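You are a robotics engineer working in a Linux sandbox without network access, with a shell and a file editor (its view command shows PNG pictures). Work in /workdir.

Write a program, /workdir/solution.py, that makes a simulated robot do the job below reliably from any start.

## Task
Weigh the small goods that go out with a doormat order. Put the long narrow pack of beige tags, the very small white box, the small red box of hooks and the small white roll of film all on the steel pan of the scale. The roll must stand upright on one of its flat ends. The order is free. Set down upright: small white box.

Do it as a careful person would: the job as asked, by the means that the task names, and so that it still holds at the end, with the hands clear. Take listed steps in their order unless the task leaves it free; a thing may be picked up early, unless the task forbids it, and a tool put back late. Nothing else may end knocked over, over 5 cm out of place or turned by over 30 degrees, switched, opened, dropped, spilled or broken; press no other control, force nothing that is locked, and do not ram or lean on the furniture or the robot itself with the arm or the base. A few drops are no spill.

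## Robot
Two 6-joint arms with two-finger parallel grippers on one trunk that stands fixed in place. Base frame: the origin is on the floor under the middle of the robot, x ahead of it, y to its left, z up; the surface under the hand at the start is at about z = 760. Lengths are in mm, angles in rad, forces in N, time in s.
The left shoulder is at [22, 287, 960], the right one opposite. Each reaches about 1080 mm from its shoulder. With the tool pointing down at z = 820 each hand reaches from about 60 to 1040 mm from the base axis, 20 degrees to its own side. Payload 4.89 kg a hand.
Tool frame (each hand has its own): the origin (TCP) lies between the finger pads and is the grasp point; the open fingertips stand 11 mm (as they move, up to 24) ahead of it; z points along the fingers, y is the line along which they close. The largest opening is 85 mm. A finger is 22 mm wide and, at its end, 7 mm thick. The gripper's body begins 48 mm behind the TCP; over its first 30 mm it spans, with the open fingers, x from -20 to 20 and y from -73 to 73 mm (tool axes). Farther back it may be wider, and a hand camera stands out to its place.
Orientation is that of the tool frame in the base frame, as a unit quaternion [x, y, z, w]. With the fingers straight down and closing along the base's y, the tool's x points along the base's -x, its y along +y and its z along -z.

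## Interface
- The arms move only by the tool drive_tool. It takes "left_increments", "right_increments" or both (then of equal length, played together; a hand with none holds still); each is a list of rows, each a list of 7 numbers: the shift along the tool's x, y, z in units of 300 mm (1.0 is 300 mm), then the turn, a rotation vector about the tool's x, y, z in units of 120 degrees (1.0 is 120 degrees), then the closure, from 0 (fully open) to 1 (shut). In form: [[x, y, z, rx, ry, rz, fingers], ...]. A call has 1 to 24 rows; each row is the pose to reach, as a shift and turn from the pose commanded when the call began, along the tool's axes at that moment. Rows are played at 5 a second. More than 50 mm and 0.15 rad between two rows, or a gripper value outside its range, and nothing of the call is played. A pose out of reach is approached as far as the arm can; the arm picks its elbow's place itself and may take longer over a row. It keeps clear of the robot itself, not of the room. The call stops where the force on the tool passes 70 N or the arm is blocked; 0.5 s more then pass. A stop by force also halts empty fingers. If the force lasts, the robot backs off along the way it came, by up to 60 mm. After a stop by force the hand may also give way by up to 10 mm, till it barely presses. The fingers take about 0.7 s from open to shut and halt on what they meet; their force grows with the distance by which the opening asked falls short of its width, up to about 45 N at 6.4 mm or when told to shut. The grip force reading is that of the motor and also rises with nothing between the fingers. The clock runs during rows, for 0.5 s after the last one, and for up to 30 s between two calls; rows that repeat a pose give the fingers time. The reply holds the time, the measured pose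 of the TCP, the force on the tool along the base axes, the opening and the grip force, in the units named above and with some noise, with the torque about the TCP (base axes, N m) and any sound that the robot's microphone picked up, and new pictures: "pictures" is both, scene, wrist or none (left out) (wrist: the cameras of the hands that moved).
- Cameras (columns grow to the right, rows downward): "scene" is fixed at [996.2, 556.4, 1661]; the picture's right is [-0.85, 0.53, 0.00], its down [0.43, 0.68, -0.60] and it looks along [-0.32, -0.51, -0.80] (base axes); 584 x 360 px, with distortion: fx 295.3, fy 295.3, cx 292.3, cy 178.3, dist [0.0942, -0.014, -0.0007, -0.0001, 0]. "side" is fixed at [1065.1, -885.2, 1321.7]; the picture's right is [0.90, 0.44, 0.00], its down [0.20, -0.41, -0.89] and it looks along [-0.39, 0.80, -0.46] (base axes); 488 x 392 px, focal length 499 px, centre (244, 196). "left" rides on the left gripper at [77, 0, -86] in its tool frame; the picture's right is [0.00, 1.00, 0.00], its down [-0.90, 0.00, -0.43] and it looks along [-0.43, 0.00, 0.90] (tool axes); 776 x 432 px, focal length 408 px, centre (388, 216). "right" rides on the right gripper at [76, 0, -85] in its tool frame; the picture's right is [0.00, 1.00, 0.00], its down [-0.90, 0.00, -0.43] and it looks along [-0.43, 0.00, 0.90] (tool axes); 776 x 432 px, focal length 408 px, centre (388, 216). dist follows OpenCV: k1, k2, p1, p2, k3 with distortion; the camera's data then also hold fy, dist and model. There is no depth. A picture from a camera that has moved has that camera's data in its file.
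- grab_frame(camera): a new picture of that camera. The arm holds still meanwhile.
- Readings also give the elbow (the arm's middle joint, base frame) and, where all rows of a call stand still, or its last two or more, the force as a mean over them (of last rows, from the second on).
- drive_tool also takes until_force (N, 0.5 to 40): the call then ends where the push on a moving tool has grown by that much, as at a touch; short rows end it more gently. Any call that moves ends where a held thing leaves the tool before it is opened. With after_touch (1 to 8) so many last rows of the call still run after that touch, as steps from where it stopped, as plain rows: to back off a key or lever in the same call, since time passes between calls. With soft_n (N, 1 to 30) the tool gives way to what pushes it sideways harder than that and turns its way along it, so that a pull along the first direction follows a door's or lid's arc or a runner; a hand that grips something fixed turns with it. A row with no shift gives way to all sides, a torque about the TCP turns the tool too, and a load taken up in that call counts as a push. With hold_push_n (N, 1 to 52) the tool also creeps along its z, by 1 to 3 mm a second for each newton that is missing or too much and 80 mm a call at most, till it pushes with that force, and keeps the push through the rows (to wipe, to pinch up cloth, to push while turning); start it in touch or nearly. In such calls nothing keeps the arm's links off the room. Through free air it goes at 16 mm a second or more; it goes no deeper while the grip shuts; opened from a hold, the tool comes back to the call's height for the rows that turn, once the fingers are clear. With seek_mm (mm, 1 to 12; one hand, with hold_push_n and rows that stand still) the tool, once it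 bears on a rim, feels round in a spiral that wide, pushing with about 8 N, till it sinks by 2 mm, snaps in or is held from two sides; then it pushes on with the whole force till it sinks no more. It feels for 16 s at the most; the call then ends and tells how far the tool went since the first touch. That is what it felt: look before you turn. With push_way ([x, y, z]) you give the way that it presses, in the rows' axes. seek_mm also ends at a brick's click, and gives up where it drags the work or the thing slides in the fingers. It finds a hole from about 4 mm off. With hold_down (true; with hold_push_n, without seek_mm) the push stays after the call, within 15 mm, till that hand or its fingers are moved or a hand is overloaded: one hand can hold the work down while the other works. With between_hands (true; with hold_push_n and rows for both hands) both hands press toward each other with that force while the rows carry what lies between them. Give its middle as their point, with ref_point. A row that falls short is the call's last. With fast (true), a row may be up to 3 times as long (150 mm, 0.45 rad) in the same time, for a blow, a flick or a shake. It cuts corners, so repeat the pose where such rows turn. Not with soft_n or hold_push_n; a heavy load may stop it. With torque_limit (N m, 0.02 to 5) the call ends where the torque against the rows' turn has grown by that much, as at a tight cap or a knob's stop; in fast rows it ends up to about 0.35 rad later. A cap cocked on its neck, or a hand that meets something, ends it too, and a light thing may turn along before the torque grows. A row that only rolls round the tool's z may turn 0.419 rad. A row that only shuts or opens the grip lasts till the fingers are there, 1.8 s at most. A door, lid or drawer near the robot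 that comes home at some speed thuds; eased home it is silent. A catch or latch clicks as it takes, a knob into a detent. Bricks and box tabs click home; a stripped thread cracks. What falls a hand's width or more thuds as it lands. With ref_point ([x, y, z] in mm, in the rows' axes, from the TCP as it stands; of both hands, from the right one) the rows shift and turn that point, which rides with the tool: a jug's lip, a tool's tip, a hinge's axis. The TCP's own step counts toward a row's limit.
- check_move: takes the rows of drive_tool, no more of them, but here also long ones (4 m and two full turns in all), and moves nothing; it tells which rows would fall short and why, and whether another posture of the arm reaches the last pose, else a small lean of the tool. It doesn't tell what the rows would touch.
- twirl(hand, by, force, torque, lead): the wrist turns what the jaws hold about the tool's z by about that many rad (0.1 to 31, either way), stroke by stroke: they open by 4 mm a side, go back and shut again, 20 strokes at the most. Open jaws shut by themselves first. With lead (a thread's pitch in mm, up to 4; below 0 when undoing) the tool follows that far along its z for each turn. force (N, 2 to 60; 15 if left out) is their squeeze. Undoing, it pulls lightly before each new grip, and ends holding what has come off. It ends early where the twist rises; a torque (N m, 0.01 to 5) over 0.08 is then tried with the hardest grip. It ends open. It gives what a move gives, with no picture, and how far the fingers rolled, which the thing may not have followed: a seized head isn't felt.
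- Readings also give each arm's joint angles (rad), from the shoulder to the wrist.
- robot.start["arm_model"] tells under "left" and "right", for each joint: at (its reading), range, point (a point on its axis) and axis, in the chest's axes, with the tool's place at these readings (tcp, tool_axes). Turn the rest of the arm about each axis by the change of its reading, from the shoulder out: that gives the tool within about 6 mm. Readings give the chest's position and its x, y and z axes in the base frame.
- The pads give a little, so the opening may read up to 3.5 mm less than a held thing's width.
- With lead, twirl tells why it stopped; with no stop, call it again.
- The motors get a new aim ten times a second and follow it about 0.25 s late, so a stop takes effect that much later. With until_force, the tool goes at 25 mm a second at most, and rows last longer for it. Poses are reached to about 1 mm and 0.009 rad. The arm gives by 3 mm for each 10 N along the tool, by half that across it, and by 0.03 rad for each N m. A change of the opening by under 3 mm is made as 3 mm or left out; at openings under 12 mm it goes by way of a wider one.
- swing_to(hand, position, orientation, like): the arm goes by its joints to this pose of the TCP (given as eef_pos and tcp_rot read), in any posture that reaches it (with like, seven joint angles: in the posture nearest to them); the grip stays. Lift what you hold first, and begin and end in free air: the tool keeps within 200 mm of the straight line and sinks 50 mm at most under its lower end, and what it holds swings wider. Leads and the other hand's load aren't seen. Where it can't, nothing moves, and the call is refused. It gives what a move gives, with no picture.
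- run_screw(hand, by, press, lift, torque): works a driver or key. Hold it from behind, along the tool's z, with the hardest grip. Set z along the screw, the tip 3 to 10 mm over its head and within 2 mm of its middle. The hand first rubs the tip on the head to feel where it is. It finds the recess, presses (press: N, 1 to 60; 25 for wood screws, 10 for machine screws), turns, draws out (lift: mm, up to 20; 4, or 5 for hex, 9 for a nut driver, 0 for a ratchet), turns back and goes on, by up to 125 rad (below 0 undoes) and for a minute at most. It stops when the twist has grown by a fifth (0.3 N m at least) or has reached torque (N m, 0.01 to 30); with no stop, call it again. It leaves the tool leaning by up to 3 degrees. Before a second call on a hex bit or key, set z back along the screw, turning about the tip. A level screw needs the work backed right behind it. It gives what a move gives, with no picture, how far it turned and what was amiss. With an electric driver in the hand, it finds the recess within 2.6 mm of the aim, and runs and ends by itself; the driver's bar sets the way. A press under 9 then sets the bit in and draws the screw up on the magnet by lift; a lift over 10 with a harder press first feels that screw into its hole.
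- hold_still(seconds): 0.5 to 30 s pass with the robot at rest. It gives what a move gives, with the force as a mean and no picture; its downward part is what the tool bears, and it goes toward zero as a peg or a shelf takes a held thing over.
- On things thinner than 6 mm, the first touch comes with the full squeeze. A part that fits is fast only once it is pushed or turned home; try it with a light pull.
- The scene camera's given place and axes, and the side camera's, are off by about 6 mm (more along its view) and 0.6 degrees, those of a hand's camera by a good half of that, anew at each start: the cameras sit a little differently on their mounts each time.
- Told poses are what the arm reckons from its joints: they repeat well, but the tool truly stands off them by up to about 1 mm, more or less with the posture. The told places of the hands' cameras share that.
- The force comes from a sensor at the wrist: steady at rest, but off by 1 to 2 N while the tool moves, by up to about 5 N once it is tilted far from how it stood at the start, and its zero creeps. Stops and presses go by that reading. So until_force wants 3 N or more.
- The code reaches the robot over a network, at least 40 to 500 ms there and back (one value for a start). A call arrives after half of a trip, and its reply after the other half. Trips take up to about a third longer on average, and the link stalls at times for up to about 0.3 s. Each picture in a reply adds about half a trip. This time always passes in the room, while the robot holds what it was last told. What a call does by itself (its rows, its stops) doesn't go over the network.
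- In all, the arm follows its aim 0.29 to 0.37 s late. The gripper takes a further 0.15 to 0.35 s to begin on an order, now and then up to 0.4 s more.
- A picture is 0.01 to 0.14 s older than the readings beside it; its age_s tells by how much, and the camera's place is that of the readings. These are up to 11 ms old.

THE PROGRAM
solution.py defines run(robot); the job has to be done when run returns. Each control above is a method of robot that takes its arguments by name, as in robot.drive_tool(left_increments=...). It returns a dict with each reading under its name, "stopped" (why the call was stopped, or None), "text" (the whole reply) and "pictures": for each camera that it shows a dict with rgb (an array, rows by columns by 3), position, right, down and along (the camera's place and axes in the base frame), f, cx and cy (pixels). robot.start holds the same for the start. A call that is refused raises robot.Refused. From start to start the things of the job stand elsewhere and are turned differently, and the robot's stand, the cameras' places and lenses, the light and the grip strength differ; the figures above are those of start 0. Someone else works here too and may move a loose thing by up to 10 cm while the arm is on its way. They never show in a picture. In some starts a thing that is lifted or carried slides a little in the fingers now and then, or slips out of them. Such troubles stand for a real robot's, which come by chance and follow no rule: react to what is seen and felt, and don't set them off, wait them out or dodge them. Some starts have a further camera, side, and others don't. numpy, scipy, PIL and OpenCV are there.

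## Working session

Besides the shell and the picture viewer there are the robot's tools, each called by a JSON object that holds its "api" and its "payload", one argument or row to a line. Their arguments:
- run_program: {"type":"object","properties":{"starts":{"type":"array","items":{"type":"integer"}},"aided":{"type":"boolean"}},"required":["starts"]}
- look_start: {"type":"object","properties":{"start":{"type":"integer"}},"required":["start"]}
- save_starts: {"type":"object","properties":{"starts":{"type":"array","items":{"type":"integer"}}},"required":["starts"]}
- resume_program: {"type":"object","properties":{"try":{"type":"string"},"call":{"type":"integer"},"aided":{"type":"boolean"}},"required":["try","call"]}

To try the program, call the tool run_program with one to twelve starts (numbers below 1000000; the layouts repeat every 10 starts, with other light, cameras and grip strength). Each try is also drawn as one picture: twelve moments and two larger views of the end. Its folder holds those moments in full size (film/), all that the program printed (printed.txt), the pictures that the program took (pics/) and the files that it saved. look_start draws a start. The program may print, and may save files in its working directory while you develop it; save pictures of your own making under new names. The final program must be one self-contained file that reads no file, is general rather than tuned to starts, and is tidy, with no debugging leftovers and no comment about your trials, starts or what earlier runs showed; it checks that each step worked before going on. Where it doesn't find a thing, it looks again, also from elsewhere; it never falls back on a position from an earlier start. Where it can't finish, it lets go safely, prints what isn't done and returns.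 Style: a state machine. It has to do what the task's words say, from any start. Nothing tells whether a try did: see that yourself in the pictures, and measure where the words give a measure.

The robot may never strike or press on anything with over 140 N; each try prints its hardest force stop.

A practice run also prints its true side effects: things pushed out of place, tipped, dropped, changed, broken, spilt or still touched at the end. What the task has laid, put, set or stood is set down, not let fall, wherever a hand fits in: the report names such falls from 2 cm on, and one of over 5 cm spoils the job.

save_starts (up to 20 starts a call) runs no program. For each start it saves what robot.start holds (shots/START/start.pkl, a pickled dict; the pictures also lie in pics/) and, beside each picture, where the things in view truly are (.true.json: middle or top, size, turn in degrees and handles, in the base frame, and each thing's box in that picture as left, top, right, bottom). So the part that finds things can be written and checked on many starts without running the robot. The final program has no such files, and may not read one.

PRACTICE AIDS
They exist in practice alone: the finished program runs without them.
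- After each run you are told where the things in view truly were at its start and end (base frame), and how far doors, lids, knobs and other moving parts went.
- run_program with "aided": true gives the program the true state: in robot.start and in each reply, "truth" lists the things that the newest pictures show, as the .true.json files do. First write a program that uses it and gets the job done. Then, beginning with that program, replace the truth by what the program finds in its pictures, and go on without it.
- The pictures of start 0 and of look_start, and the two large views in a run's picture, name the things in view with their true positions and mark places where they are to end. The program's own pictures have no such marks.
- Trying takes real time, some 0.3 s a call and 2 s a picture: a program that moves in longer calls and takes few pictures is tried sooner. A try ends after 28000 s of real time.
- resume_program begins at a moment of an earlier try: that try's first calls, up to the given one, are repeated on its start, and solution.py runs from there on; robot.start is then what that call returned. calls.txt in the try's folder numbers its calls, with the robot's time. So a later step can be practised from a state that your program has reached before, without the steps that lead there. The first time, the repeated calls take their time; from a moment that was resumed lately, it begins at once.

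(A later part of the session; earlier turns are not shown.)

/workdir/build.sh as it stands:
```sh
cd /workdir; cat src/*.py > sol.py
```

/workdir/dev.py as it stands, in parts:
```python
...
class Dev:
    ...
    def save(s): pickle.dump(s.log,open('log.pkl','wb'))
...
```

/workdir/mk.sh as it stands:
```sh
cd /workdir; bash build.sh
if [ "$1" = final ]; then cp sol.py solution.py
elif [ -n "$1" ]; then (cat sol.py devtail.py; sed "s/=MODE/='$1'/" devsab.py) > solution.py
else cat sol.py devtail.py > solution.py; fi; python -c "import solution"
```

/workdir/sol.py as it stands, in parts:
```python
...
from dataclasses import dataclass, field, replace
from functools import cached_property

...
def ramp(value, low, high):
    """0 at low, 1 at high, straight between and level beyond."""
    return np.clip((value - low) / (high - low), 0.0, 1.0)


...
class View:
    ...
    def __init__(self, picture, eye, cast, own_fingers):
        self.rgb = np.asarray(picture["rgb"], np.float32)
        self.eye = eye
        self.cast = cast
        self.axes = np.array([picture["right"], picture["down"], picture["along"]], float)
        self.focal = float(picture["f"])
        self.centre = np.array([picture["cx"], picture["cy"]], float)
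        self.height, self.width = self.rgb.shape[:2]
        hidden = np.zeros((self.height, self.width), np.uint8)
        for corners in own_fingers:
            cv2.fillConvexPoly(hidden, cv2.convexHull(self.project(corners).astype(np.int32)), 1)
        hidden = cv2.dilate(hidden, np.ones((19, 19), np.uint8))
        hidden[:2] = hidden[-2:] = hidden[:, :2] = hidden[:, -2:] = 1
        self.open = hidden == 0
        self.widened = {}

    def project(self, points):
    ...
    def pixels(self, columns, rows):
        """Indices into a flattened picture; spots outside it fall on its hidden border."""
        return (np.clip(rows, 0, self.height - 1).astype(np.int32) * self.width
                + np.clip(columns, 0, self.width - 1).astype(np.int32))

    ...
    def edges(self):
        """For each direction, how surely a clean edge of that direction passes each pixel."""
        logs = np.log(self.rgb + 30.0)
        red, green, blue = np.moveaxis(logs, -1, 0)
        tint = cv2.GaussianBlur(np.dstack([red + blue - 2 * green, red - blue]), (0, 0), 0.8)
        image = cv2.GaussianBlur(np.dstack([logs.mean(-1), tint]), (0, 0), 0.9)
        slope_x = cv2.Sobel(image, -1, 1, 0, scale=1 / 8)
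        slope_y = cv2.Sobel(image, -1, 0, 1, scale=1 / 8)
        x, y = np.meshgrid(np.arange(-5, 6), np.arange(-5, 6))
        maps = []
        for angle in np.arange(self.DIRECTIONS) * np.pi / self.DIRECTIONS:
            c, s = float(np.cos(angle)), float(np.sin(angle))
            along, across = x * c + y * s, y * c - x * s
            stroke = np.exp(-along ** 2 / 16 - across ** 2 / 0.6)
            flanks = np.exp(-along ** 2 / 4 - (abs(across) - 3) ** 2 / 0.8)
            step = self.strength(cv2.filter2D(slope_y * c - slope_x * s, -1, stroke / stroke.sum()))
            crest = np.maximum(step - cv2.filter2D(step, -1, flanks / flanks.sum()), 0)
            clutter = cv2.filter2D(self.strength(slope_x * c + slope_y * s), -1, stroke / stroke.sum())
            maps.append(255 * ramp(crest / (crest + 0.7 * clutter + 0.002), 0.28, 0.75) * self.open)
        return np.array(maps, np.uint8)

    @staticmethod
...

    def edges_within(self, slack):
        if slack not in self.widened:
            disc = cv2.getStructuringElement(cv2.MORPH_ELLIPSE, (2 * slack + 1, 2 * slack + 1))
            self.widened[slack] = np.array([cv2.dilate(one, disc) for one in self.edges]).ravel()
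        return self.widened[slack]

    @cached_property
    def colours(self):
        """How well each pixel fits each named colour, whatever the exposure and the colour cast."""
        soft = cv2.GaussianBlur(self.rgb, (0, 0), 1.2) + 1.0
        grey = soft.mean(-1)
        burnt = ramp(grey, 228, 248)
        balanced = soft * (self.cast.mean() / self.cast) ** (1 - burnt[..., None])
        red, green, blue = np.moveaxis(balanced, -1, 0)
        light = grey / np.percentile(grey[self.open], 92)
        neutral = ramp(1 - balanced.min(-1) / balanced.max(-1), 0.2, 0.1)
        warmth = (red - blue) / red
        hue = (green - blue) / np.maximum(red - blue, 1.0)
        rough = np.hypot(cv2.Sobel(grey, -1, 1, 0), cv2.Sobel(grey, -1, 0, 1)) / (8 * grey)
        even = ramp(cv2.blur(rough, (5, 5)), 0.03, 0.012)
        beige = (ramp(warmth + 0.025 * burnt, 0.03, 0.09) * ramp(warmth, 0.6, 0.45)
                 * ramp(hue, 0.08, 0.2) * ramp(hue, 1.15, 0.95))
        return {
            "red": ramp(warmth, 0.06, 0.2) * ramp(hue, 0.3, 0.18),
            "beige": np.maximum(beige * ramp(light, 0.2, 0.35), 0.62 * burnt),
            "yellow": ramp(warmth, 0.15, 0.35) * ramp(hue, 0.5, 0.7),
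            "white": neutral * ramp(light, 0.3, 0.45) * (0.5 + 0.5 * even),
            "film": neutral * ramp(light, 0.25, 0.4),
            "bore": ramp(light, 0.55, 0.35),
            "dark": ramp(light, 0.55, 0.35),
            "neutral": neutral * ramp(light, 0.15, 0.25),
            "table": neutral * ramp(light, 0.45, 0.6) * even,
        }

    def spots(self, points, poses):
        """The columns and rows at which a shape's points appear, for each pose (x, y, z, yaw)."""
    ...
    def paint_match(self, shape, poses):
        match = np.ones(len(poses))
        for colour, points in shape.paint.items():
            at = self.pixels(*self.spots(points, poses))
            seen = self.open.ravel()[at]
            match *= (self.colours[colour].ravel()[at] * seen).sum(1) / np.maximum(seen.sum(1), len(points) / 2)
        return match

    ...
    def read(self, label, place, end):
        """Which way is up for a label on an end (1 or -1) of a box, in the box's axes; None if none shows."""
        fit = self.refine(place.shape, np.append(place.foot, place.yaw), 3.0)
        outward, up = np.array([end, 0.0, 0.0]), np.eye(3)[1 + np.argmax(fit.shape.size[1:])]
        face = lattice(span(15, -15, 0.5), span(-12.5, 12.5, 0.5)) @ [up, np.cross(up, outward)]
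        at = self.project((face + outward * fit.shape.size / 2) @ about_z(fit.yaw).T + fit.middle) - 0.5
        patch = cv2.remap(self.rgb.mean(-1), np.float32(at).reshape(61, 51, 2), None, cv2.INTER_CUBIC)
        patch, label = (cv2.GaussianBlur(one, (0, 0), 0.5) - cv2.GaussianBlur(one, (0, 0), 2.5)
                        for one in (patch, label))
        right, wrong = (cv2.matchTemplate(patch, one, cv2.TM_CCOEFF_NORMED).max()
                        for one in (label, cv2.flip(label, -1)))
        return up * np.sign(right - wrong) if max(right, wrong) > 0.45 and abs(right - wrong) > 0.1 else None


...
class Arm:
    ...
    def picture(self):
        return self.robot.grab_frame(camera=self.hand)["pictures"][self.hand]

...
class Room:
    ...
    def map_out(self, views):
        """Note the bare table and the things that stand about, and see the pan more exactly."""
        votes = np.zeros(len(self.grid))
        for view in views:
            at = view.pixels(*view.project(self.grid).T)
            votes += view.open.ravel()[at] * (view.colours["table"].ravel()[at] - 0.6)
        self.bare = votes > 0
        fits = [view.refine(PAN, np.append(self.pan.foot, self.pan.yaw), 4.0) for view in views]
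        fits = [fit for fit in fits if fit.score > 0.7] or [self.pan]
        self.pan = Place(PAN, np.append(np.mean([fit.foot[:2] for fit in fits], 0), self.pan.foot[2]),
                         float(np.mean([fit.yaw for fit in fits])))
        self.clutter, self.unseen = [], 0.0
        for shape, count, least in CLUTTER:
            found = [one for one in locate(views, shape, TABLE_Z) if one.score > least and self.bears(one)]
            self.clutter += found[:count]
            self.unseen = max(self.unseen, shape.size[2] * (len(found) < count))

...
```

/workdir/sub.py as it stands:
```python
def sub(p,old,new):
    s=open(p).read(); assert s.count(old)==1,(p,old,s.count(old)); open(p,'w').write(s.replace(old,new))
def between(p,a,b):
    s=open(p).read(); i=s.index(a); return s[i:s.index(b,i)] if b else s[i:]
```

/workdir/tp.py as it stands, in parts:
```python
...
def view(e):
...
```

```bash
cd /workdir; ls runs/023_start106 runs/023_start106/film; ls runs/023_start106/pics | head -5; cat runs/023_start106/printed.txt; sed -n 26,45p runs/023_start106/calls.txt; python - <<'E'
from PIL import Image
import glob
ims=[]
for r in sorted(glob.glob('runs/023_start*')):
    im=Image.open(r+'/film.png').convert('RGB'); ims.append(im.crop((60,600,400,830)).resize((476,322)))
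W=Image.new('RGB',(476*4,322*3))
for i,m in enumerate(ims): W.paste(m,(476*(i%4),322*(i//4)))
W.save('v/ends023.png')
E
```

```text
runs/023_start106:
calls.txt
film
film.png
pics
printed.txt
solution.py

runs/023_start106/film:
00_0s.png
01_19s.png
02_37s.png
03_83s.png
04_104s.png
05_125s.png
06_163s.png
07_198s.png
08_233s.png
09_278s.png
10_335s.png
11_389s.png
000_left.json
000_left.png
000_right.json
000_right.png
000_scene.json
All four things are on the pan.
26 77.8 s drive_tool
27 78.0 s grab_frame
28 80.6 s drive_tool
29 82.9 s drive_tool
30 83.0 s grab_frame
31 86.1 s drive_tool
32 88.7 s drive_tool
33 91.2 s drive_tool
34 98.4 s drive_tool
35 102.5 s drive_tool
36 104.1 s drive_tool
37 108.5 s drive_tool
38 110.4 s drive_tool
39 112.8 s drive_tool
40 114.5 s drive_tool
41 116.2 s drive_tool
42 116.4 s grab_frame
43 121.4 s drive_tool
44 121.6 s grab_frame
45 124.6 s drive_tool
```

View /workdir/v/ends023.png

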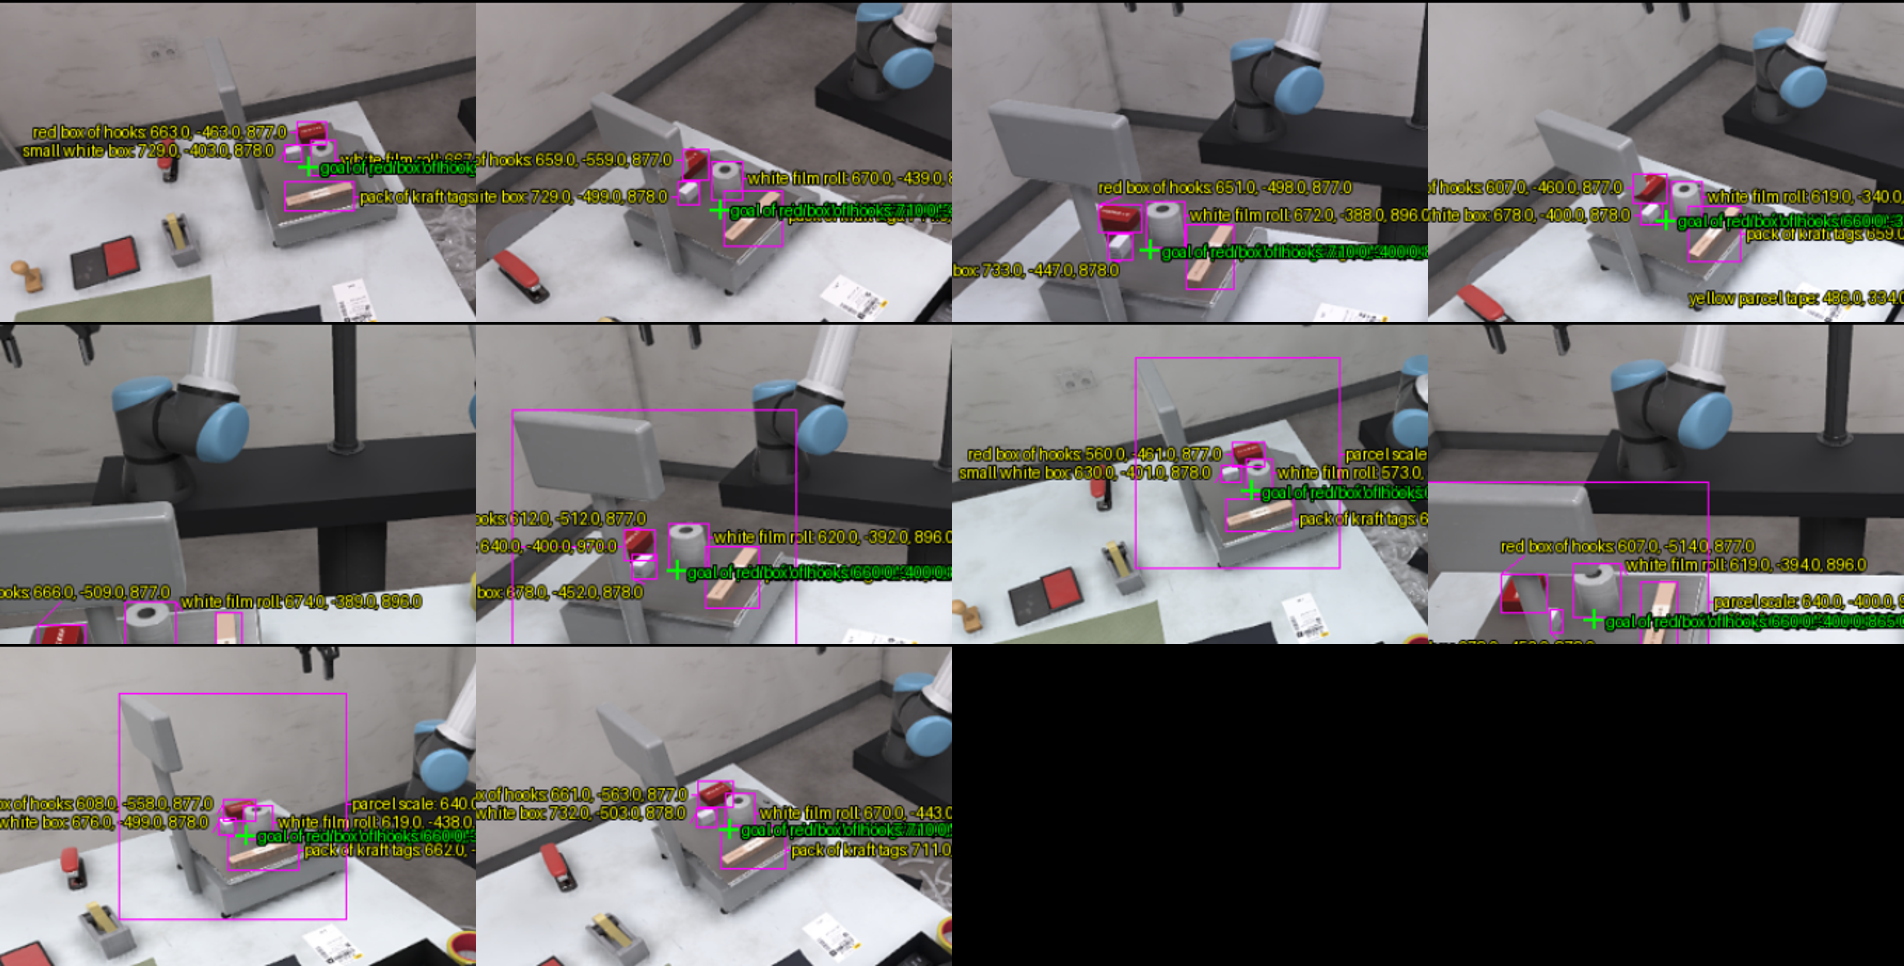

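```bash
cd /workdir; cp solution.py final_v1.py; bash mk.sh
```

```text
(no output)
```

{"api": "run_program", "payload": {
  "starts": [200,201,202,203,204,205,206,207,208,209,211,215],
  "aided": true
}}

```text
start 200: the simulator could not run this start; take another

start 201: the simulator could not run this start; take another

start 202: the simulator could not run this start; take another

start 203: the simulator could not run this start; take another

start 204: the simulator could not run this start; take another

start 205: the simulator could not run this start; take another

start 206: the simulator could not run this start; take another

start 207: the simulator could not run this start; take another

start 208: the simulator could not run this start; take another

start 209: the simulator could not run this start; take another

start 211: the simulator could not run this start; take another

start 215: the simulator could not run this start; take another
```

```bash
cd /workdir; cp solution.py dev_build.py; cp final_v1.py solution.py; md5sum solution.py; ls -d runs/02[3-9]* | tail -15; df -h /workdir /tmp | cat; du -sh runs; free -m | head -2
```

```text
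26c82a2994394aae00f435509ffde0e7  solution.py
runs/023_start107
runs/023_start108
runs/023_start109
runs/024_start200
runs/024_start201
runs/024_start202
runs/024_start203
runs/024_start204
runs/024_start205
runs/024_start206
runs/024_start207
runs/024_start208
runs/024_start209
runs/024_start211
runs/024_start215
Filesystem      Size  Used Avail Use% Mounted on
/dev/vda        252G  5.1G   77G   7% /
/dev/vda        252G  5.1G   77G   7% /
3.5G	runs
               total        used        free      shared  buff/cache   available
Mem:            3984         340        3693          13         149        3644
```

```bash
cd /workdir; for r in runs/024_start*; do echo "$r: $(ls $r | tr '\n' ' ') | $(tail -n1 $r/calls.txt 2>/dev/null) | $(tail -n1 $r/printed.txt 2>/dev/null) | $(tail -n1 $r/dbg.txt 2>/dev/null | cut -c1-100)"; done; ls -la --time-style=full-iso runs/024_start200 runs/024_start215
```

```text
runs/024_start200: dbg.txt pics printed.txt solution.py  |  |  |   25.1 #12 p5 calibrate>survey (1s) 
runs/024_start201: dbg.txt pics printed.txt solution.py  |  |  |   27.3 #16 p7 calibrate>survey (2s) 
runs/024_start202: dbg.txt pics printed.txt solution.py  |  |  |   24.3 #12 p5 calibrate>survey (1s) 
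runs/024_start203: dbg.txt pics printed.txt solution.py  |  |  |   25.6 #12 p5 calibrate>survey (1s) 
runs/024_start204: dbg.txt pics printed.txt solution.py  |  |  |   27.1 #12 p5 calibrate>survey (1s) 
runs/024_start205: dbg.txt pics printed.txt solution.py  |  |  |   25.0 #12 p5 calibrate>survey (1s) 
runs/024_start206: dbg.txt pics printed.txt solution.py  |  |  |   27.4 #12 p5 calibrate>survey (1s) 
runs/024_start207: dbg.txt pics printed.txt solution.py  |  |  |   23.6 #12 p5 calibrate>survey (1s) 
runs/024_start208: dbg.txt pics printed.txt solution.py  |  |  |   26.5 #12 p5 calibrate>survey (1s) 
runs/024_start209: dbg.txt pics printed.txt solution.py  |  |  |   23.2 #12 p5 calibrate>survey (1s) 
runs/024_start211: dbg.txt pics printed.txt solution.py  |  |  |   25.4 #14 p6 calibrate>survey (1s) 
runs/024_start215: dbg.txt pics printed.txt solution.py  |  |  |   27.4 #12 p5 calibrate>survey (1s) 
runs/024_start200:
total 92
drwxr-xr-x   4 agent agent  4096 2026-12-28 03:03:29.979032055 +0000 .
drwxr-xr-x 107 agent agent  4096 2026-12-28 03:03:49.543032729 +0000 ..
drwxr-xr-x   2 agent agent  4096 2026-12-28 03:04:37.711034389 +0000 .link
-rw-r--r--   1 agent agent    77 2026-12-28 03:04:00.079033092 +0000 dbg.txt
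drwxr-xr-x   2 agent agent  4096 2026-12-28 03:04:37.688114122 +0000 pics
-rw-r--r--   1 agent agent     0 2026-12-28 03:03:13.910022146 +0000 printed.txt
-rw-r--r--   1 agent agent 72421 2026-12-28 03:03:12.483214549 +0000 solution.py

runs/024_start215:
total 92
drwxr-xr-x   4 agent agent  4096 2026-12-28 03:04:09.403033414 +0000 .
drwxr-xr-x 107 agent agent  4096 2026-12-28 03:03:49.543032729 +0000 ..
drwxr-xr-x   2 agent agent  4096 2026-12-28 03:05:08.971035467 +0000 .link
-rw-r--r--   1 agent agent    77 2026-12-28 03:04:35.415034310 +0000 dbg.txt
drwxr-xr-x   2 agent agent  4096 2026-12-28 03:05:08.927035465 +0000 pics
-rw-r--r--   1 agent agent     0 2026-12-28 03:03:49.696079614 +0000 printed.txt
-rw-r--r--   1 agent agent 72421 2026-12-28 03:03:48.314593382 +0000 solution.py
```

```bash
cd /workdir; python - <<'E'
from sub import *
V='src/20_vision.py'
sub('src/00_head.py','from functools import cached_property','from functools import cached_property, lru_cache')
sub(V,'''        self.rgb = np.asarray(picture["rgb"], np.float32)
''','''        self.rgb = np.asarray(picture["rgb"])
''')
sub(V,'''        self.widened = {}
''','')
sub(V,'logs = np.log(self.rgb + 30.0)','logs = np.log(np.float32(self.rgb) + 30.0)')
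sub(V,'''            maps.append(255 * ramp(crest / (crest + 0.7 * clutter + 0.002), 0.28, 0.75) * self.open)
        return np.array(maps, np.uint8)
''','''            maps.append(np.uint8(255 * ramp(crest / (crest + 0.7 * clutter + 0.002), 0.28, 0.75) * self.open))
        return np.array(maps)
''')
sub(V,'''    def edges_within(self, slack):
        if slack not in self.widened:
            disc = cv2.getStructuringElement(cv2.MORPH_ELLIPSE, (2 * slack + 1, 2 * slack + 1))
            self.widened[slack] = np.array([cv2.dilate(one, disc) for one in self.edges]).ravel()
        return self.widened[slack]
''','''    @lru_cache(maxsize=6)
    def edges_within(self, slack):
        """The edges, widened by so many pixels."""
        disc = cv2.getStructuringElement(cv2.MORPH_ELLIPSE, (2 * slack + 1, 2 * slack + 1))
        return np.array([cv2.dilate(one, disc) for one in self.edges]).ravel()
''')
sub(V,'''        """How well each pixel fits each named colour, whatever the exposure and the colour cast."""
        soft = cv2.GaussianBlur(self.rgb, (0, 0), 1.2) + 1.0
''','''        """How well each pixel fits each named colour (0 to 255), whatever the exposure and the colour cast."""
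        soft = cv2.GaussianBlur(np.float32(self.rgb), (0, 0), 1.2) + 1.0
''')
sub(V,'''        return {
            "red": ramp''','''        fits = {
            "red": ramp''')
sub(V,'''            "table": neutral * ramp(light, 0.45, 0.6) * even,
        }
''','''            "table": neutral * ramp(light, 0.45, 0.6) * even,
        }
        return {name: np.uint8(255 * fit + 0.5).ravel() for name, fit in fits.items()}
''')
sub(V,'''            match *= (self.colours[colour].ravel()[at] * seen).sum(1) / np.maximum(seen.sum(1), len(points) / 2)
''','''            match *= (self.colours[colour][at] * seen).sum(1) / 255 / np.maximum(seen.sum(1), len(points) / 2)
''')
sub(V,'patch = cv2.remap(self.rgb.mean(-1),','patch = cv2.remap(np.float32(self.rgb).mean(-1),')
sub('src/50_room.py','(view.colours["table"].ravel()[at] - 0.6)','(view.colours["table"][at] / 255 - 0.6)')
E
grep -n "colours\|\.rgb" src/*.py | cut -c1-150; bash build.sh; sed -i '$d' tmem.py; python tmem.py runs/021_start50; awk 'length>120' sol.py
```

```text
src/20_vision.py:6:    """A picture of a hand camera, with the edges and colours that shapes are matched against."""
src/20_vision.py:10:        self.rgb = np.asarray(picture["rgb"])
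src/20_vision.py:16:        self.height, self.width = self.rgb.shape[:2]
src/20_vision.py:39:        logs = np.log(np.float32(self.rgb) + 30.0)
src/20_vision.py:69:    def colours(self):
src/20_vision.py:71:        soft = cv2.GaussianBlur(np.float32(self.rgb), (0, 0), 1.2) + 1.0
src/20_vision.py:112:            match *= (self.colours[colour][at] * seen).sum(1) / 255 / np.maximum(seen.sum(1), len(points) / 2)
src/20_vision.py:205:        patch = cv2.remap(np.float32(self.rgb).mean(-1), np.float32(at).reshape(61, 51, 2), None, cv2.INTER_CUBIC)
src/50_room.py:44:            votes += view.open.ravel()[at] * (view.colours["table"][at] / 255 - 0.6)
base 92
map 200 6.8 [(array([698., 273., 760.]), 0.759), (array([521., 230., 760.]), 0.892), (array([535., 335., 760.]), 0.33)]
red box of hooks 200 1.9 [(array([ 510., -125.,  760.]), 0.895), (array([601., 425., 760.]), 0.441)]
small white box 200 8.8 [(array([759.,  41., 760.]), 0.795), (array([689.,  37., 760.]), 0.558)]
roll of film 200 1.3 [(array([884., 318., 760.]), 0.925), (array([763.,  32., 760.]), 0.267)]
pack of tags 200 10.5 [(array([894., 372., 760.]), 0.698), (array([866., 372., 760.]), 0.365)]
```

```bash
cd /workdir; pgrep -fa python | cut -c1-100 | head; bash mk.sh
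```

```text
(no output)
```

{"api": "run_program", "payload": {
  "starts": [220,221,222,223,224,225,226,227,228,229,231,235],
  "aided": true
}}

```text
start 220: the program ran to its end; ended at 384 s after 133 calls; force stops 0; side effects: none; picture: runs/025_start220/film.png
truly, at the start (base frame, mm): white film roll middle [878.0, 315.0, 792.0], turned -90.0 degrees; parcel scale pan top [710.0, -350.0, 865.0], turned -90.0 degrees; pack of kraft tags middle [892.0, 367.0, 769.0], turned -93.0 degrees; small white box middle [755.0, 38.0, 773.0], turned 24.0 degrees; red box of hooks middle [507.0, -125.0, 772.0], turned -105.0 degrees; parcel scale middle [690.0, -350.0, 970.0], turned -90.0 degrees; black divider board middle [672.0, 297.0, 835.0], turned -112.0 degrees; parcel scale tare button middle [546.0, -410.0, 824.0], slid to -0.0 (shut 0.0, open 2.0); black grip box middle [697.0, 267.0, 797.0], turned -93.0 degrees; mat grip pack middle [661.0, 246.0, 776.0], turned -93.0 degrees; mat grip pack middle [663.0, 201.0, 776.0], turned -93.0 degrees; mat grip pack middle [671.0, 290.0, 776.0], turned -93.0 degrees; mat grip pack middle [669.0, 245.0, 768.0], turned -93.0 degrees; mat grip pack middle [659.0, 201.0, 768.0], turned -93.0 degrees; mat grip pack middle [667.0, 290.0, 768.0], turned -93.0 degrees; orange crayon marker middle [759.0, 256.0, 774.0], turned 177.0 degrees
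truly, at the end (base frame, mm): white film roll middle [667.0, -347.0, 896.0], turned -89.0 degrees; parcel scale pan top [710.0, -350.0, 865.0], turned -90.0 degrees; pack of kraft tags middle [706.0, -245.0, 873.0], turned -89.0 degrees; small white box middle [729.0, -404.0, 878.0], turned 92.0 degrees; red box of hooks middle [660.0, -466.0, 877.0], turned -178.0 degrees; parcel scale tare button middle [546.0, -410.0, 824.0], slid to -0.0 (shut 0.0, open 2.0)
truly, parts that move: parcel scale tare button slides from 0 (shut) to 2 (open) mm: -0 at the start, -0 to -0 on the way, -0 at the end; top drawer unit drawer slides from 0 (shut) to 455 (open) mm: 0 at the start, 0 to 0 on the way, 0 at the end; stapler arm turns from 0 (shut) to 9 (open) degrees: -0 at the start, -0 to -0 on the way, -0 at the end
All four things are on the pan.

start 221: the program ran to its end; ended at 389 s after 137 calls; force stops 0; side effects: none; picture: runs/025_start221/film.png
truly, at the start (base frame, mm): white film roll middle [892.0, 198.0, 792.0], turned -176.0 degrees; parcel scale pan top [710.0, -450.0, 865.0], turned -90.0 degrees; pack of kraft tags middle [892.0, 267.0, 769.0], turned -93.0 degrees; small white box middle [756.0, -28.0, 773.0], turned -27.0 degrees; red box of hooks middle [589.0, -213.0, 772.0], turned 135.0 degrees; black divider board middle [672.0, 197.0, 835.0], turned -112.0 degrees; amber parcel tape middle [518.0, 129.0, 782.0], turned -90.0 degrees; parcel scale middle [690.0, -450.0, 970.0], turned -90.0 degrees; yellow parcel tape middle [536.0, 234.0, 784.0], turned -90.0 degrees; parcel scale tare button middle [546.0, -510.0, 824.0], slid to -0.0 (shut 0.0, open 2.0); mat grip pack middle [661.0, 146.0, 776.0],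 turned -93.0 degrees; mat grip pack middle [663.0, 101.0, 776.0], turned -93.0 degrees; mat grip pack middle [671.0, 190.0, 776.0], turned -93.0 degrees; black grip box middle [697.0, 167.0, 797.0], turned -93.0 degrees; mat grip pack middle [669.0, 145.0, 768.0], turned -93.0 degrees; mat grip pack middle [667.0, 190.0, 768.0], turned -93.0 degrees
truly, at the end (base frame, mm): white film roll middle [673.0, -441.0, 896.0], turned -177.0 degrees; parcel scale pan top [710.0, -450.0, 865.0], turned -90.0 degrees; pack of kraft tags middle [712.0, -341.0, 873.0], turned -90.0 degrees; small white box middle [733.0, -501.0, 878.0], turned -90.0 degrees; red box of hooks middle [661.0, -560.0, 877.0], turned -180.0 degrees; parcel scale tare button middle [546.0, -510.0, 824.0], slid to -0.0 (shut 0.0, open 2.0)
truly, parts that move: parcel scale tare button slides from 0 (shut) to 2 (open) mm: -0 at the start, -0 to -0 on the way, -0 at the end; stapler arm turns from 0 (shut) to 9 (open) degrees: -0 at the start, -0 to -0 on the way, -0 at the end
All four things are on the pan.

start 222: the program ran to its end; ended at 386 s after 141 calls; force stops 0; side effects: none; picture: runs/025_start222/film.png
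truly, at the start (base frame, mm): white film roll middle [878.0, 265.0, 792.0], turned -90.0 degrees; parcel scale pan top [710.0, -400.0, 865.0], turned -90.0 degrees; pack of kraft tags middle [892.0, 317.0, 769.0], turned -93.0 degrees; small white box middle [703.0, -176.0, 773.0], turned 20.0 degrees; red box of hooks middle [577.0, -175.0, 772.0], turned 168.0 degrees; black divider board middle [672.0, 247.0, 835.0], turned -112.0 degrees; amber parcel tape middle [518.0, 179.0, 782.0], turned -90.0 degrees; yellow parcel tape middle [536.0, 284.0, 784.0], turned -90.0 degrees; mat grip pack middle [663.0, 151.0, 776.0], turned -93.0 degrees; mat grip pack middle [661.0, 196.0, 776.0], turned -93.0 degrees; parcel scale middle [690.0, -400.0, 970.0], turned -90.0 degrees; mat grip pack middle [669.0, 195.0, 768.0], turned -93.0 degrees; mat grip pack middle [671.0, 240.0, 776.0], turned -93.0 degrees; black grip box middle [697.0, 217.0, 797.0], turned -93.0 degrees; mat grip pack middle [667.0, 240.0, 768.0], turned -93.0 degrees; parcel scale tare button middle [546.0, -460.0, 824.0], slid to -0.0 (shut 0.0, open 2.0)
truly, at the end (base frame, mm): white film roll middle [673.0, -391.0, 896.0], turned -90.0 degrees; parcel scale pan top [710.0, -400.0, 865.0], turned -90.0 degrees; pack of kraft tags middle [714.0, -291.0, 873.0], turned -90.0 degrees; small white box middle [733.0, -452.0, 878.0], turned 90.0 degrees; red box of hooks middle [662.0, -512.0, 877.0], turned 180.0 degrees; parcel scale tare button middle [546.0, -460.0, 824.0], slid to -0.0 (shut 0.0, open 2.0)
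truly, parts that move: parcel scale tare button slides from 0 (shut) to 2 (open) mm: -0 at the start, -0 to -0 on the way, -0 at the end; stapler arm turns from 0 (shut) to 9 (open) degrees: -0 at the start, -0 to -0 on the way, -0 at the end
All four things are on the pan.

start 223: the program ran to its end; ended at 370 s after 133 calls; force stops 0; side effects: none; picture: runs/025_start223/film.png
truly, at the start (base frame, mm): white film roll middle [828.0, 315.0, 792.0], turned -90.0 degrees; parcel scale pan top [660.0, -350.0, 865.0], turned -90.0 degrees; pack of kraft tags middle [842.0, 367.0, 769.0], turned -93.0 degrees; small white box middle [475.0, 55.0, 773.0], turned -89.0 degrees; red box of hooks middle [509.0, -119.0, 772.0], turned 90.0 degrees; parcel scale middle [640.0, -350.0, 970.0], turned -90.0 degrees; black divider board middle [622.0, 297.0, 835.0], turned -112.0 degrees; black grip box middle [647.0, 267.0, 797.0], turned -93.0 degrees; mat grip pack middle [611.0, 246.0, 776.0], turned -93.0 degrees; mat grip pack middle [613.0, 201.0, 776.0], turned -93.0 degrees; mat grip pack middle [621.0, 290.0, 776.0], turned -93.0 degrees; mat grip pack middle [619.0, 245.0, 768.0], turned -93.0 degrees; mat grip pack middle [609.0, 201.0, 768.0], turned -93.0 degrees; mat grip pack middle [617.0, 290.0, 768.0], turned -93.0 degrees; mat grip pack middle [620.0, 334.0, 776.0], turned -93.0 degrees; orange crayon marker middle [709.0, 256.0, 774.0], turned 177.0 degrees
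truly, at the end (base frame, mm): white film roll middle [620.0, -342.0, 896.0], turned -89.0 degrees; parcel scale pan top [660.0, -350.0, 865.0], turned -90.0 degrees; pack of kraft tags middle [660.0, -241.0, 873.0], turned -89.0 degrees; small white box middle [680.0, -401.0, 878.0], turned -89.0 degrees; red box of hooks middle [611.0, -462.0, 877.0], turned -179.0 degrees; parcel scale tare button middle [496.0, -410.0, 824.0], slid to -0.0 (shut 0.0, open 2.0); yellow parcel tape middle [486.0, 334.0, 784.0], turned -90.0 degrees; white ballpoint pen middle [533.0, 391.0, 766.0], turned -93.0 degrees
truly, parts that move: parcel scale tare button slides from 0 (shut) to 2 (open) mm: -0 at the start, -0 to -0 on the way, -0 at the end; stapler arm turns from 0 (shut) to 9 (open) degrees: -0 at the start, -0 to -0 on the way, -0 at the end
All four things are on the pan.

start 224: the program ran to its end; ended at 378 s after 133 calls; force stops 0; side effects: none; picture: runs/025_start224/film.png
truly, at the start (base frame, mm): white film roll middle [878.0, 265.0, 792.0], turned -90.0 degrees; parcel scale pan top [710.0, -400.0, 865.0], turned -90.0 degrees; pack of kraft tags middle [892.0, 317.0, 769.0], turned -93.0 degrees; small white box middle [697.0, -123.0, 773.0], turned 55.0 degrees; red box of hooks middle [482.0, -153.0, 772.0], turned -29.0 degrees; amber parcel tape middle [518.0, 179.0, 782.0], turned -90.0 degrees; black divider board middle [672.0, 247.0, 835.0], turned -112.0 degrees; mat grip pack middle [663.0, 151.0, 776.0], turned -93.0 degrees; mat grip pack middle [661.0, 196.0, 776.0], turned -93.0 degrees; mat grip pack middle [669.0, 195.0, 768.0], turned -93.0 degrees; parcel scale middle [690.0, -400.0, 970.0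], turned -90.0 degrees; parcel scale tare button middle [546.0, -460.0, 824.0], slid to -0.0 (shut 0.0, open 2.0); black grip box middle [697.0, 217.0, 797.0], turned -93.0 degrees; yellow parcel tape middle [536.0, 284.0, 784.0], turned -90.0 degrees; mat grip pack middle [671.0, 240.0, 776.0], turned -93.0 degrees; shipping label middle [705.0, -35.0, 761.0], its own corners [[664.0, -98.0, 761.0], [740.0, -102.0, 761.0], [746.0, 28.0, 761.0], [670.0, 32.0, 761.0]], 100% lying open
truly, at the end (base frame, mm): white film roll middle [669.0, -392.0, 896.0], turned -90.0 degrees; parcel scale pan top [710.0, -400.0, 865.0], turned -90.0 degrees; pack of kraft tags middle [710.0, -291.0, 873.0], turned -90.0 degrees; small white box middle [729.0, -451.0, 878.0], turned 91.0 degrees; red box of hooks middle [661.0, -512.0, 877.0], turned 0.0 degrees; parcel scale tare button middle [546.0, -460.0, 824.0], slid to -0.0 (shut 0.0, open 2.0)
truly, parts that move: parcel scale tare button slides from 0 (shut) to 2 (open) mm: -0 at the start, -0 to -0 on the way, -0 at the end; top drawer unit drawer slides from 0 (shut) to 455 (open) mm: 0 at the start, 0 to 0 on the way, 0 at the end; stapler arm turns from 0 (shut) to 9 (open) degrees: -0 at the start, -0 to -0 on the way, -0 at the end
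All four things are on the pan.

start 225: the program ran to its end; ended at 386 s after 145 calls; force stops 0; side effects: none; picture: runs/025_start225/film.png
truly, at the start (base frame, mm): white film roll middle [836.0, 254.0, 792.0], turned -98.0 degrees; parcel scale pan top [660.0, -400.0, 865.0], turned -90.0 degrees; pack of kraft tags middle [842.0, 317.0, 769.0], turned -93.0 degrees; small white box middle [594.0, -54.0, 773.0], turned 123.0 degrees; red box of hooks middle [445.0, -111.0, 772.0], turned 127.0 degrees; black divider board middle [622.0, 247.0, 835.0], turned -112.0 degrees; amber parcel tape middle [468.0, 179.0, 782.0], turned -90.0 degrees; mat grip pack middle [613.0, 151.0, 776.0], turned -93.0 degrees; mat grip pack middle [611.0, 196.0, 776.0], turned -93.0 degrees; black grip box middle [647.0, 217.0, 797.0], turned -93.0 degrees; mat grip pack middle [619.0, 195.0, 768.0], turned -93.0 degrees; mat grip pack middle [621.0, 240.0, 776.0], turned -93.0 degrees; yellow parcel tape middle [486.0, 284.0, 784.0], turned -90.0 degrees; parcel scale tare button middle [496.0, -460.0, 824.0], slid to -0.0 (shut 0.0, open 2.0); mat grip pack middle [617.0, 240.0, 768.0], turned -93.0 degrees; mat grip pack middle [620.0, 284.0, 776.0], turned -93.0 degrees
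truly, at the end (base frame, mm): white film roll middle [620.0, -392.0, 896.0], turned -98.0 degrees; parcel scale pan top [660.0, -400.0, 865.0], turned -90.0 degrees; pack of kraft tags middle [660.0, -291.0, 873.0], turned -89.0 degrees; small white box middle [681.0, -451.0, 878.0], turned 91.0 degrees; red box of hooks middle [609.0, -512.0, 877.0], turned -180.0 degrees; parcel scale tare button middle [496.0, -460.0, 824.0], slid to -0.0 (shut 0.0, open 2.0); parcel scale middle [640.0, -400.0, 970.0], turned -90.0 degrees
truly, parts that move: parcel scale tare button slides from 0 (shut) to 2 (open) mm: -0 at the start, -0 to -0 on the way, -0 at the end; top drawer unit drawer slides from 0 (shut) to 455 (open) mm: 0 at the start, 0 to 0 on the way, 0 at the end; stapler arm turns from 0 (shut) to 9 (open) degrees: -0 at the start, -0 to -0 on the way, -0 at the end
All four things are on the pan.

start 226: the program ran to its end; ended at 354 s after 133 calls; force stops 0; side effects: none; picture: runs/025_start226/film.png
truly, at the start (base frame, mm): white film roll middle [778.0, 315.0, 792.0], turned -90.0 degrees; parcel scale pan top [610.0, -350.0, 865.0], turned -90.0 degrees; pack of kraft tags middle [792.0, 367.0, 769.0], turned -93.0 degrees; small white box middle [637.0, -58.0, 773.0], turned -49.0 degrees; red box of hooks middle [469.0, -109.0, 772.0], turned -29.0 degrees; parcel scale middle [590.0, -350.0, 970.0], turned -90.0 degrees; black divider board middle [572.0, 297.0, 835.0], turned -112.0 degrees; parcel scale tare button middle [446.0, -410.0, 824.0], slid to -0.0 (shut 0.0, open 2.0); mat grip pack middle [563.0, 201.0, 776.0], turned -93.0 degrees; mat grip pack middle [561.0, 246.0, 776.0], turned -93.0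 degrees; mat grip pack middle [559.0, 201.0, 768.0], turned -93.0 degrees; black grip box middle [597.0, 267.0, 797.0], turned -93.0 degrees; amber parcel tape middle [418.0, 229.0, 782.0], turned -90.0 degrees; mat grip pack middle [569.0, 245.0, 768.0], turned -93.0 degrees; mat grip pack middle [571.0, 290.0, 776.0], turned -93.0 degrees; mat grip pack middle [567.0, 290.0, 768.0], turned -93.0 degrees
truly, at the end (base frame, mm): white film roll middle [570.0, -343.0, 896.0], turned -91.0 degrees; parcel scale pan top [610.0, -350.0, 865.0], turned -90.0 degrees; pack of kraft tags middle [611.0, -245.0, 873.0], turned -90.0 degrees; small white box middle [628.0, -405.0, 878.0], turned -91.0 degrees; red box of hooks middle [560.0, -464.0, 877.0], turned 0.0 degrees; parcel scale tare button middle [446.0, -410.0, 824.0], slid to -0.0 (shut 0.0, open 2.0); parcel scale middle [590.0, -350.0, 970.0], turned -90.0 degrees; yellow parcel tape middle [436.0, 334.0, 784.0], turned -90.0 degrees; black divider board middle [572.0, 297.0, 835.0], turned -112.0 degrees; white ballpoint pen middle [483.0, 391.0, 766.0], turned -93.0 degrees
truly, parts that move: parcel scale tare button slides from 0 (shut) to 2 (open) mm: -0 at the start, -0 to -0 on the way, -0 at the end; stapler arm turns from 0 (shut) to 9 (open) degrees: -0 at the start, -0 to -0 on the way, -0 at the end
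All four things are on the pan.

start 227: the program ran to its end; ended at 421 s after 145 calls; force stops 0; side effects: none; picture: runs/025_start227/film.png
truly, at the start (base frame, mm): white film roll middle [828.0, 265.0, 792.0], turned -90.0 degrees; parcel scale pan top [660.0, -400.0, 865.0], turned -90.0 degrees; pack of kraft tags middle [842.0, 318.0, 769.0], turned -92.0 degrees; small white box middle [540.0, -25.0, 773.0], turned -43.0 degrees; red box of hooks middle [718.0, -151.0, 772.0], turned 62.0 degrees; parcel scale middle [640.0, -400.0, 970.0], turned -90.0 degrees; black divider board middle [622.0, 247.0, 835.0], turned -111.0 degrees; amber parcel tape middle [468.0, 179.0, 782.0], turned -90.0 degrees; mat grip pack middle [611.0, 196.0, 776.0], turned -93.0 degrees; mat grip pack middle [613.0, 151.0, 776.0], turned -93.0 degrees; yellow parcel tape middle [486.0, 284.0, 784.0], turned -90.0 degrees; black grip box middle [647.0, 217.0, 797.0], turned -93.0 degrees; mat grip pack middle [621.0, 240.0, 776.0], turned -93.0 degrees; mat grip pack middle [619.0, 195.0, 768.0], turned -93.0 degrees; mat grip pack middle [617.0, 240.0, 768.0], turned -93.0 degrees; mat grip pack middle [619.0, 285.0, 776.0], turned -93.0 degrees
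truly, at the end (base frame, mm): white film roll middle [619.0, -391.0, 896.0], turned -102.0 degrees; parcel scale pan top [660.0, -400.0, 865.0], turned -90.0 degrees; pack of kraft tags middle [660.0, -291.0, 873.0], turned -90.0 degrees; small white box middle [678.0, -450.0, 878.0], turned -90.0 degrees; red box of hooks middle [609.0, -511.0, 877.0], turned -180.0 degrees; parcel scale tare button middle [496.0, -460.0, 824.0], slid to -0.0 (shut 0.0, open 2.0); parcel scale middle [640.0, -400.0, 970.0], turned -90.0 degrees
truly, parts that move: parcel scale tare button slides from 0 (shut) to 2 (open) mm: -0 at the start, -0 to -0 on the way, -0 at the end; stapler arm turns from 0 (shut) to 9 (open) degrees: -0 at the start, -0 to -0 on the way, -0 at the end
All four things are on the pan.

start 228: the program ran to its end; ended at 581 s after 187 calls; force stops 0; side effects: none; picture: runs/025_start228/film.png
truly, at the start (base frame, mm): white film roll middle [828.0, 215.0, 792.0], turned -90.0 degrees; parcel scale pan top [660.0, -450.0, 865.0], turned -90.0 degrees; pack of kraft tags middle [842.0, 268.0, 769.0], turned -92.0 degrees; small white box middle [445.0, 42.0, 773.0], turned 70.0 degrees; red box of hooks middle [496.0, -145.0, 772.0], turned 174.0 degrees; black divider board middle [622.0, 197.0, 835.0], turned -111.0 degrees; parcel scale middle [640.0, -450.0, 970.0], turned -90.0 degrees; parcel scale tare button middle [496.0, -510.0, 824.0], slid to -0.0 (shut 0.0, open 2.0); amber parcel tape middle [468.0, 129.0, 782.0], turned -90.0 degrees; mat grip pack middle [611.0, 146.0, 776.0], turned -93.0 degrees; mat grip pack middle [613.0, 101.0, 776.0], turned -93.0 degrees; yellow parcel tape middle [486.0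, 234.0, 784.0], turned -90.0 degrees; black grip box middle [647.0, 167.0, 797.0], turned -93.0 degrees; mat grip pack middle [621.0, 190.0, 776.0], turned -93.0 degrees; mat grip pack middle [619.0, 145.0, 768.0], turned -93.0 degrees; mat grip pack middle [617.0, 190.0, 768.0], turned -93.0 degrees
truly, at the end (base frame, mm): white film roll middle [621.0, -442.0, 896.0], turned -95.0 degrees; parcel scale pan top [660.0, -450.0, 865.0], turned -90.0 degrees; pack of kraft tags middle [662.0, -342.0, 873.0], turned -89.0 degrees; small white box middle [681.0, -502.0, 878.0], turned 91.0 degrees; red box of hooks middle [610.0, -563.0, 877.0], turned -179.0 degrees; parcel scale tare button middle [496.0, -510.0, 824.0], slid to -0.0 (shut 0.0, open 2.0); parcel scale middle [640.0, -450.0, 970.0], turned -90.0 degrees
truly, parts that move: parcel scale tare button slides from 0 (shut) to 2 (open) mm: -0 at the start, -0 to -0 on the way, -0 at the end; stapler arm turns from 0 (shut) to 9 (open) degrees: -0 at the start, -0 to -0 on the way, -0 at the end
All four things are on the pan.

start 229: the program ran to its end; ended at 362 s after 134 calls; force stops 0; side effects: none; picture: runs/025_start229/film.png
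truly, at the start (base frame, mm): white film roll middle [878.0, 215.0, 792.0], turned -90.0 degrees; parcel scale pan top [710.0, -450.0, 865.0], turned -90.0 degrees; pack of kraft tags middle [892.0, 268.0, 769.0], turned -92.0 degrees; small white box middle [662.0, -248.0, 773.0], turned 35.0 degrees; red box of hooks middle [598.0, -147.0, 772.0], turned 157.0 degrees; parcel scale tare button middle [546.0, -510.0, 824.0], slid to -0.0 (shut 0.0, open 2.0); black divider board middle [672.0, 197.0, 835.0], turned -111.0 degrees; parcel scale middle [690.0, -450.0, 970.0], turned -90.0 degrees; amber parcel tape middle [518.0, 129.0, 782.0], turned -90.0 degrees; mat grip pack middle [663.0, 101.0, 776.0], turned -93.0 degrees; mat grip pack middle [661.0, 146.0, 776.0], turned -93.0 degrees; black grip box middle [697.0, 167.0, 797.0], turned -93.0 degrees; mat grip pack middle [669.0, 145.0, 768.0], turned -93.0 degrees; mat grip pack middle [671.0, 190.0, 776.0], turned -93.0 degrees; yellow parcel tape middle [536.0, 234.0, 784.0], turned -90.0 degrees; mat grip pack middle [667.0, 190.0, 768.0], turned -93.0 degrees
truly, at the end (base frame, mm): white film roll middle [669.0, -441.0, 896.0], turned -90.0 degrees; parcel scale pan top [710.0, -450.0, 865.0], turned -90.0 degrees; pack of kraft tags middle [709.0, -341.0, 873.0], turned -90.0 degrees; small white box middle [729.0, -501.0, 878.0], turned 90.0 degrees; red box of hooks middle [658.0, -560.0, 877.0], turned 180.0 degrees; parcel scale tare button middle [546.0, -510.0, 824.0], slid to -0.0 (shut 0.0, open 2.0)
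truly, parts that move: parcel scale tare button slides from 0 (shut) to 2 (open) mm: -0 at the start, -0 to -0 on the way, -0 at the end; stapler arm turns from 0 (shut) to 9 (open) degrees: -0 at the start, -0 to -0 on the way, -0 at the end
All four things are on the pan.

start 231: the program ran to its end; ended at 369 s after 135 calls; force stops 0; side effects: none; picture: runs/025_start231/film.png
truly, at the start (base frame, mm): white film roll middle [892.0, 198.0, 792.0], turned -176.0 degrees; parcel scale pan top [710.0, -450.0, 865.0], turned -90.0 degrees; pack of kraft tags middle [892.0, 268.0, 769.0], turned -92.0 degrees; small white box middle [756.0, -28.0, 773.0], turned -27.0 degrees; red box of hooks middle [589.0, -213.0, 772.0], turned 135.0 degrees; black divider board middle [672.0, 197.0, 835.0], turned -111.0 degrees; amber parcel tape middle [518.0, 129.0, 782.0], turned -90.0 degrees; mat grip pack middle [663.0, 101.0, 776.0], turned -93.0 degrees; mat grip pack middle [661.0, 146.0, 776.0], turned -93.0 degrees; mat grip pack middle [669.0, 145.0, 768.0], turned -93.0 degrees; yellow parcel tape middle [536.0, 234.0, 784.0], turned -90.0 degrees; black grip box middle [697.0, 167.0, 797.0], turned -93.0 degrees; mat grip pack middle [671.0, 190.0, 776.0], turned -93.0 degrees; parcel scale tare button middle [546.0, -510.0, 824.0], slid to -0.0 (shut 0.0, open 2.0); mat grip pack middle [667.0, 190.0, 768.0], turned -93.0 degrees; mat grip pack middle [669.0, 235.0, 776.0], turned -93.0 degrees
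truly, at the end (base frame, mm): white film roll middle [671.0, -441.0, 896.0], turned -176.0 degrees; parcel scale pan top [710.0, -450.0, 865.0], turned -90.0 degrees; pack of kraft tags middle [710.0, -341.0, 873.0], turned -89.0 degrees; small white box middle [731.0, -500.0, 878.0], turned -89.0 degrees; red box of hooks middle [664.0, -561.0, 877.0], turned -179.0 degrees; parcel scale tare button middle [546.0, -510.0, 824.0], slid to -0.0 (shut 0.0, open 2.0)
truly, parts that move: parcel scale tare button slides from 0 (shut) to 2 (open) mm: -0 at the start, -0 to -0 on the way, -0 at the end; stapler arm turns from 0 (shut) to 9 (open) degrees: -0 at the start, -0 to -0 on the way, -0 at the end
All four things are on the pan.

start 235: the program ran to its end; ended at 428 s after 145 calls; force stops 0; side effects: none; picture: runs/025_start235/film.png
truly, at the start (base frame, mm): white film roll middle [836.0, 254.0, 792.0], turned -98.0 degrees; parcel scale pan top [660.0, -400.0, 865.0], turned -90.0 degrees; pack of kraft tags middle [842.0, 318.0, 769.0], turned -92.0 degrees; small white box middle [594.0, -54.0, 773.0], turned 123.0 degrees; red box of hooks middle [445.0, -111.0, 772.0], turned 128.0 degrees; parcel scale tare button middle [496.0, -460.0, 824.0], slid to -0.0 (shut 0.0, open 2.0); parcel scale middle [640.0, -400.0, 970.0], turned -90.0 degrees; black divider board middle [622.0, 247.0, 835.0], turned -111.0 degrees; amber parcel tape middle [468.0, 179.0, 782.0], turned -90.0 degrees; mat grip pack middle [613.0, 151.0, 776.0], turned -93.0 degrees; mat grip pack middle [611.0, 196.0, 776.0], turned -93.0 degrees; mat grip pack middle [609.0, 151.0, 768.0], turned -93.0 degrees; black grip box middle [647.0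, 217.0, 797.0], turned -93.0 degrees; mat grip pack middle [619.0, 195.0, 768.0], turned -93.0 degrees; mat grip pack middle [621.0, 240.0, 776.0], turned -93.0 degrees; yellow parcel tape middle [486.0, 284.0, 784.0], turned -90.0 degrees
truly, at the end (base frame, mm): white film roll middle [618.0, -391.0, 896.0], turned -99.0 degrees; parcel scale pan top [660.0, -400.0, 865.0], turned -90.0 degrees; pack of kraft tags middle [658.0, -290.0, 873.0], turned -89.0 degrees; small white box middle [679.0, -450.0, 878.0], turned 91.0 degrees; red box of hooks middle [610.0, -511.0, 877.0], turned -180.0 degrees; parcel scale tare button middle [496.0, -460.0, 824.0], slid to -0.0 (shut 0.0, open 2.0); parcel scale middle [640.0, -400.0, 970.0], turned -90.0 degrees
truly, parts that move: parcel scale tare button slides from 0 (shut) to 2 (open) mm: -0 at the start, -0 to -0 on the way, -0 at the end; stapler arm turns from 0 (shut) to 9 (open) degrees: -0 at the start, -0 to -0 on the way, -0 at the end
All four things are on the pan.
```

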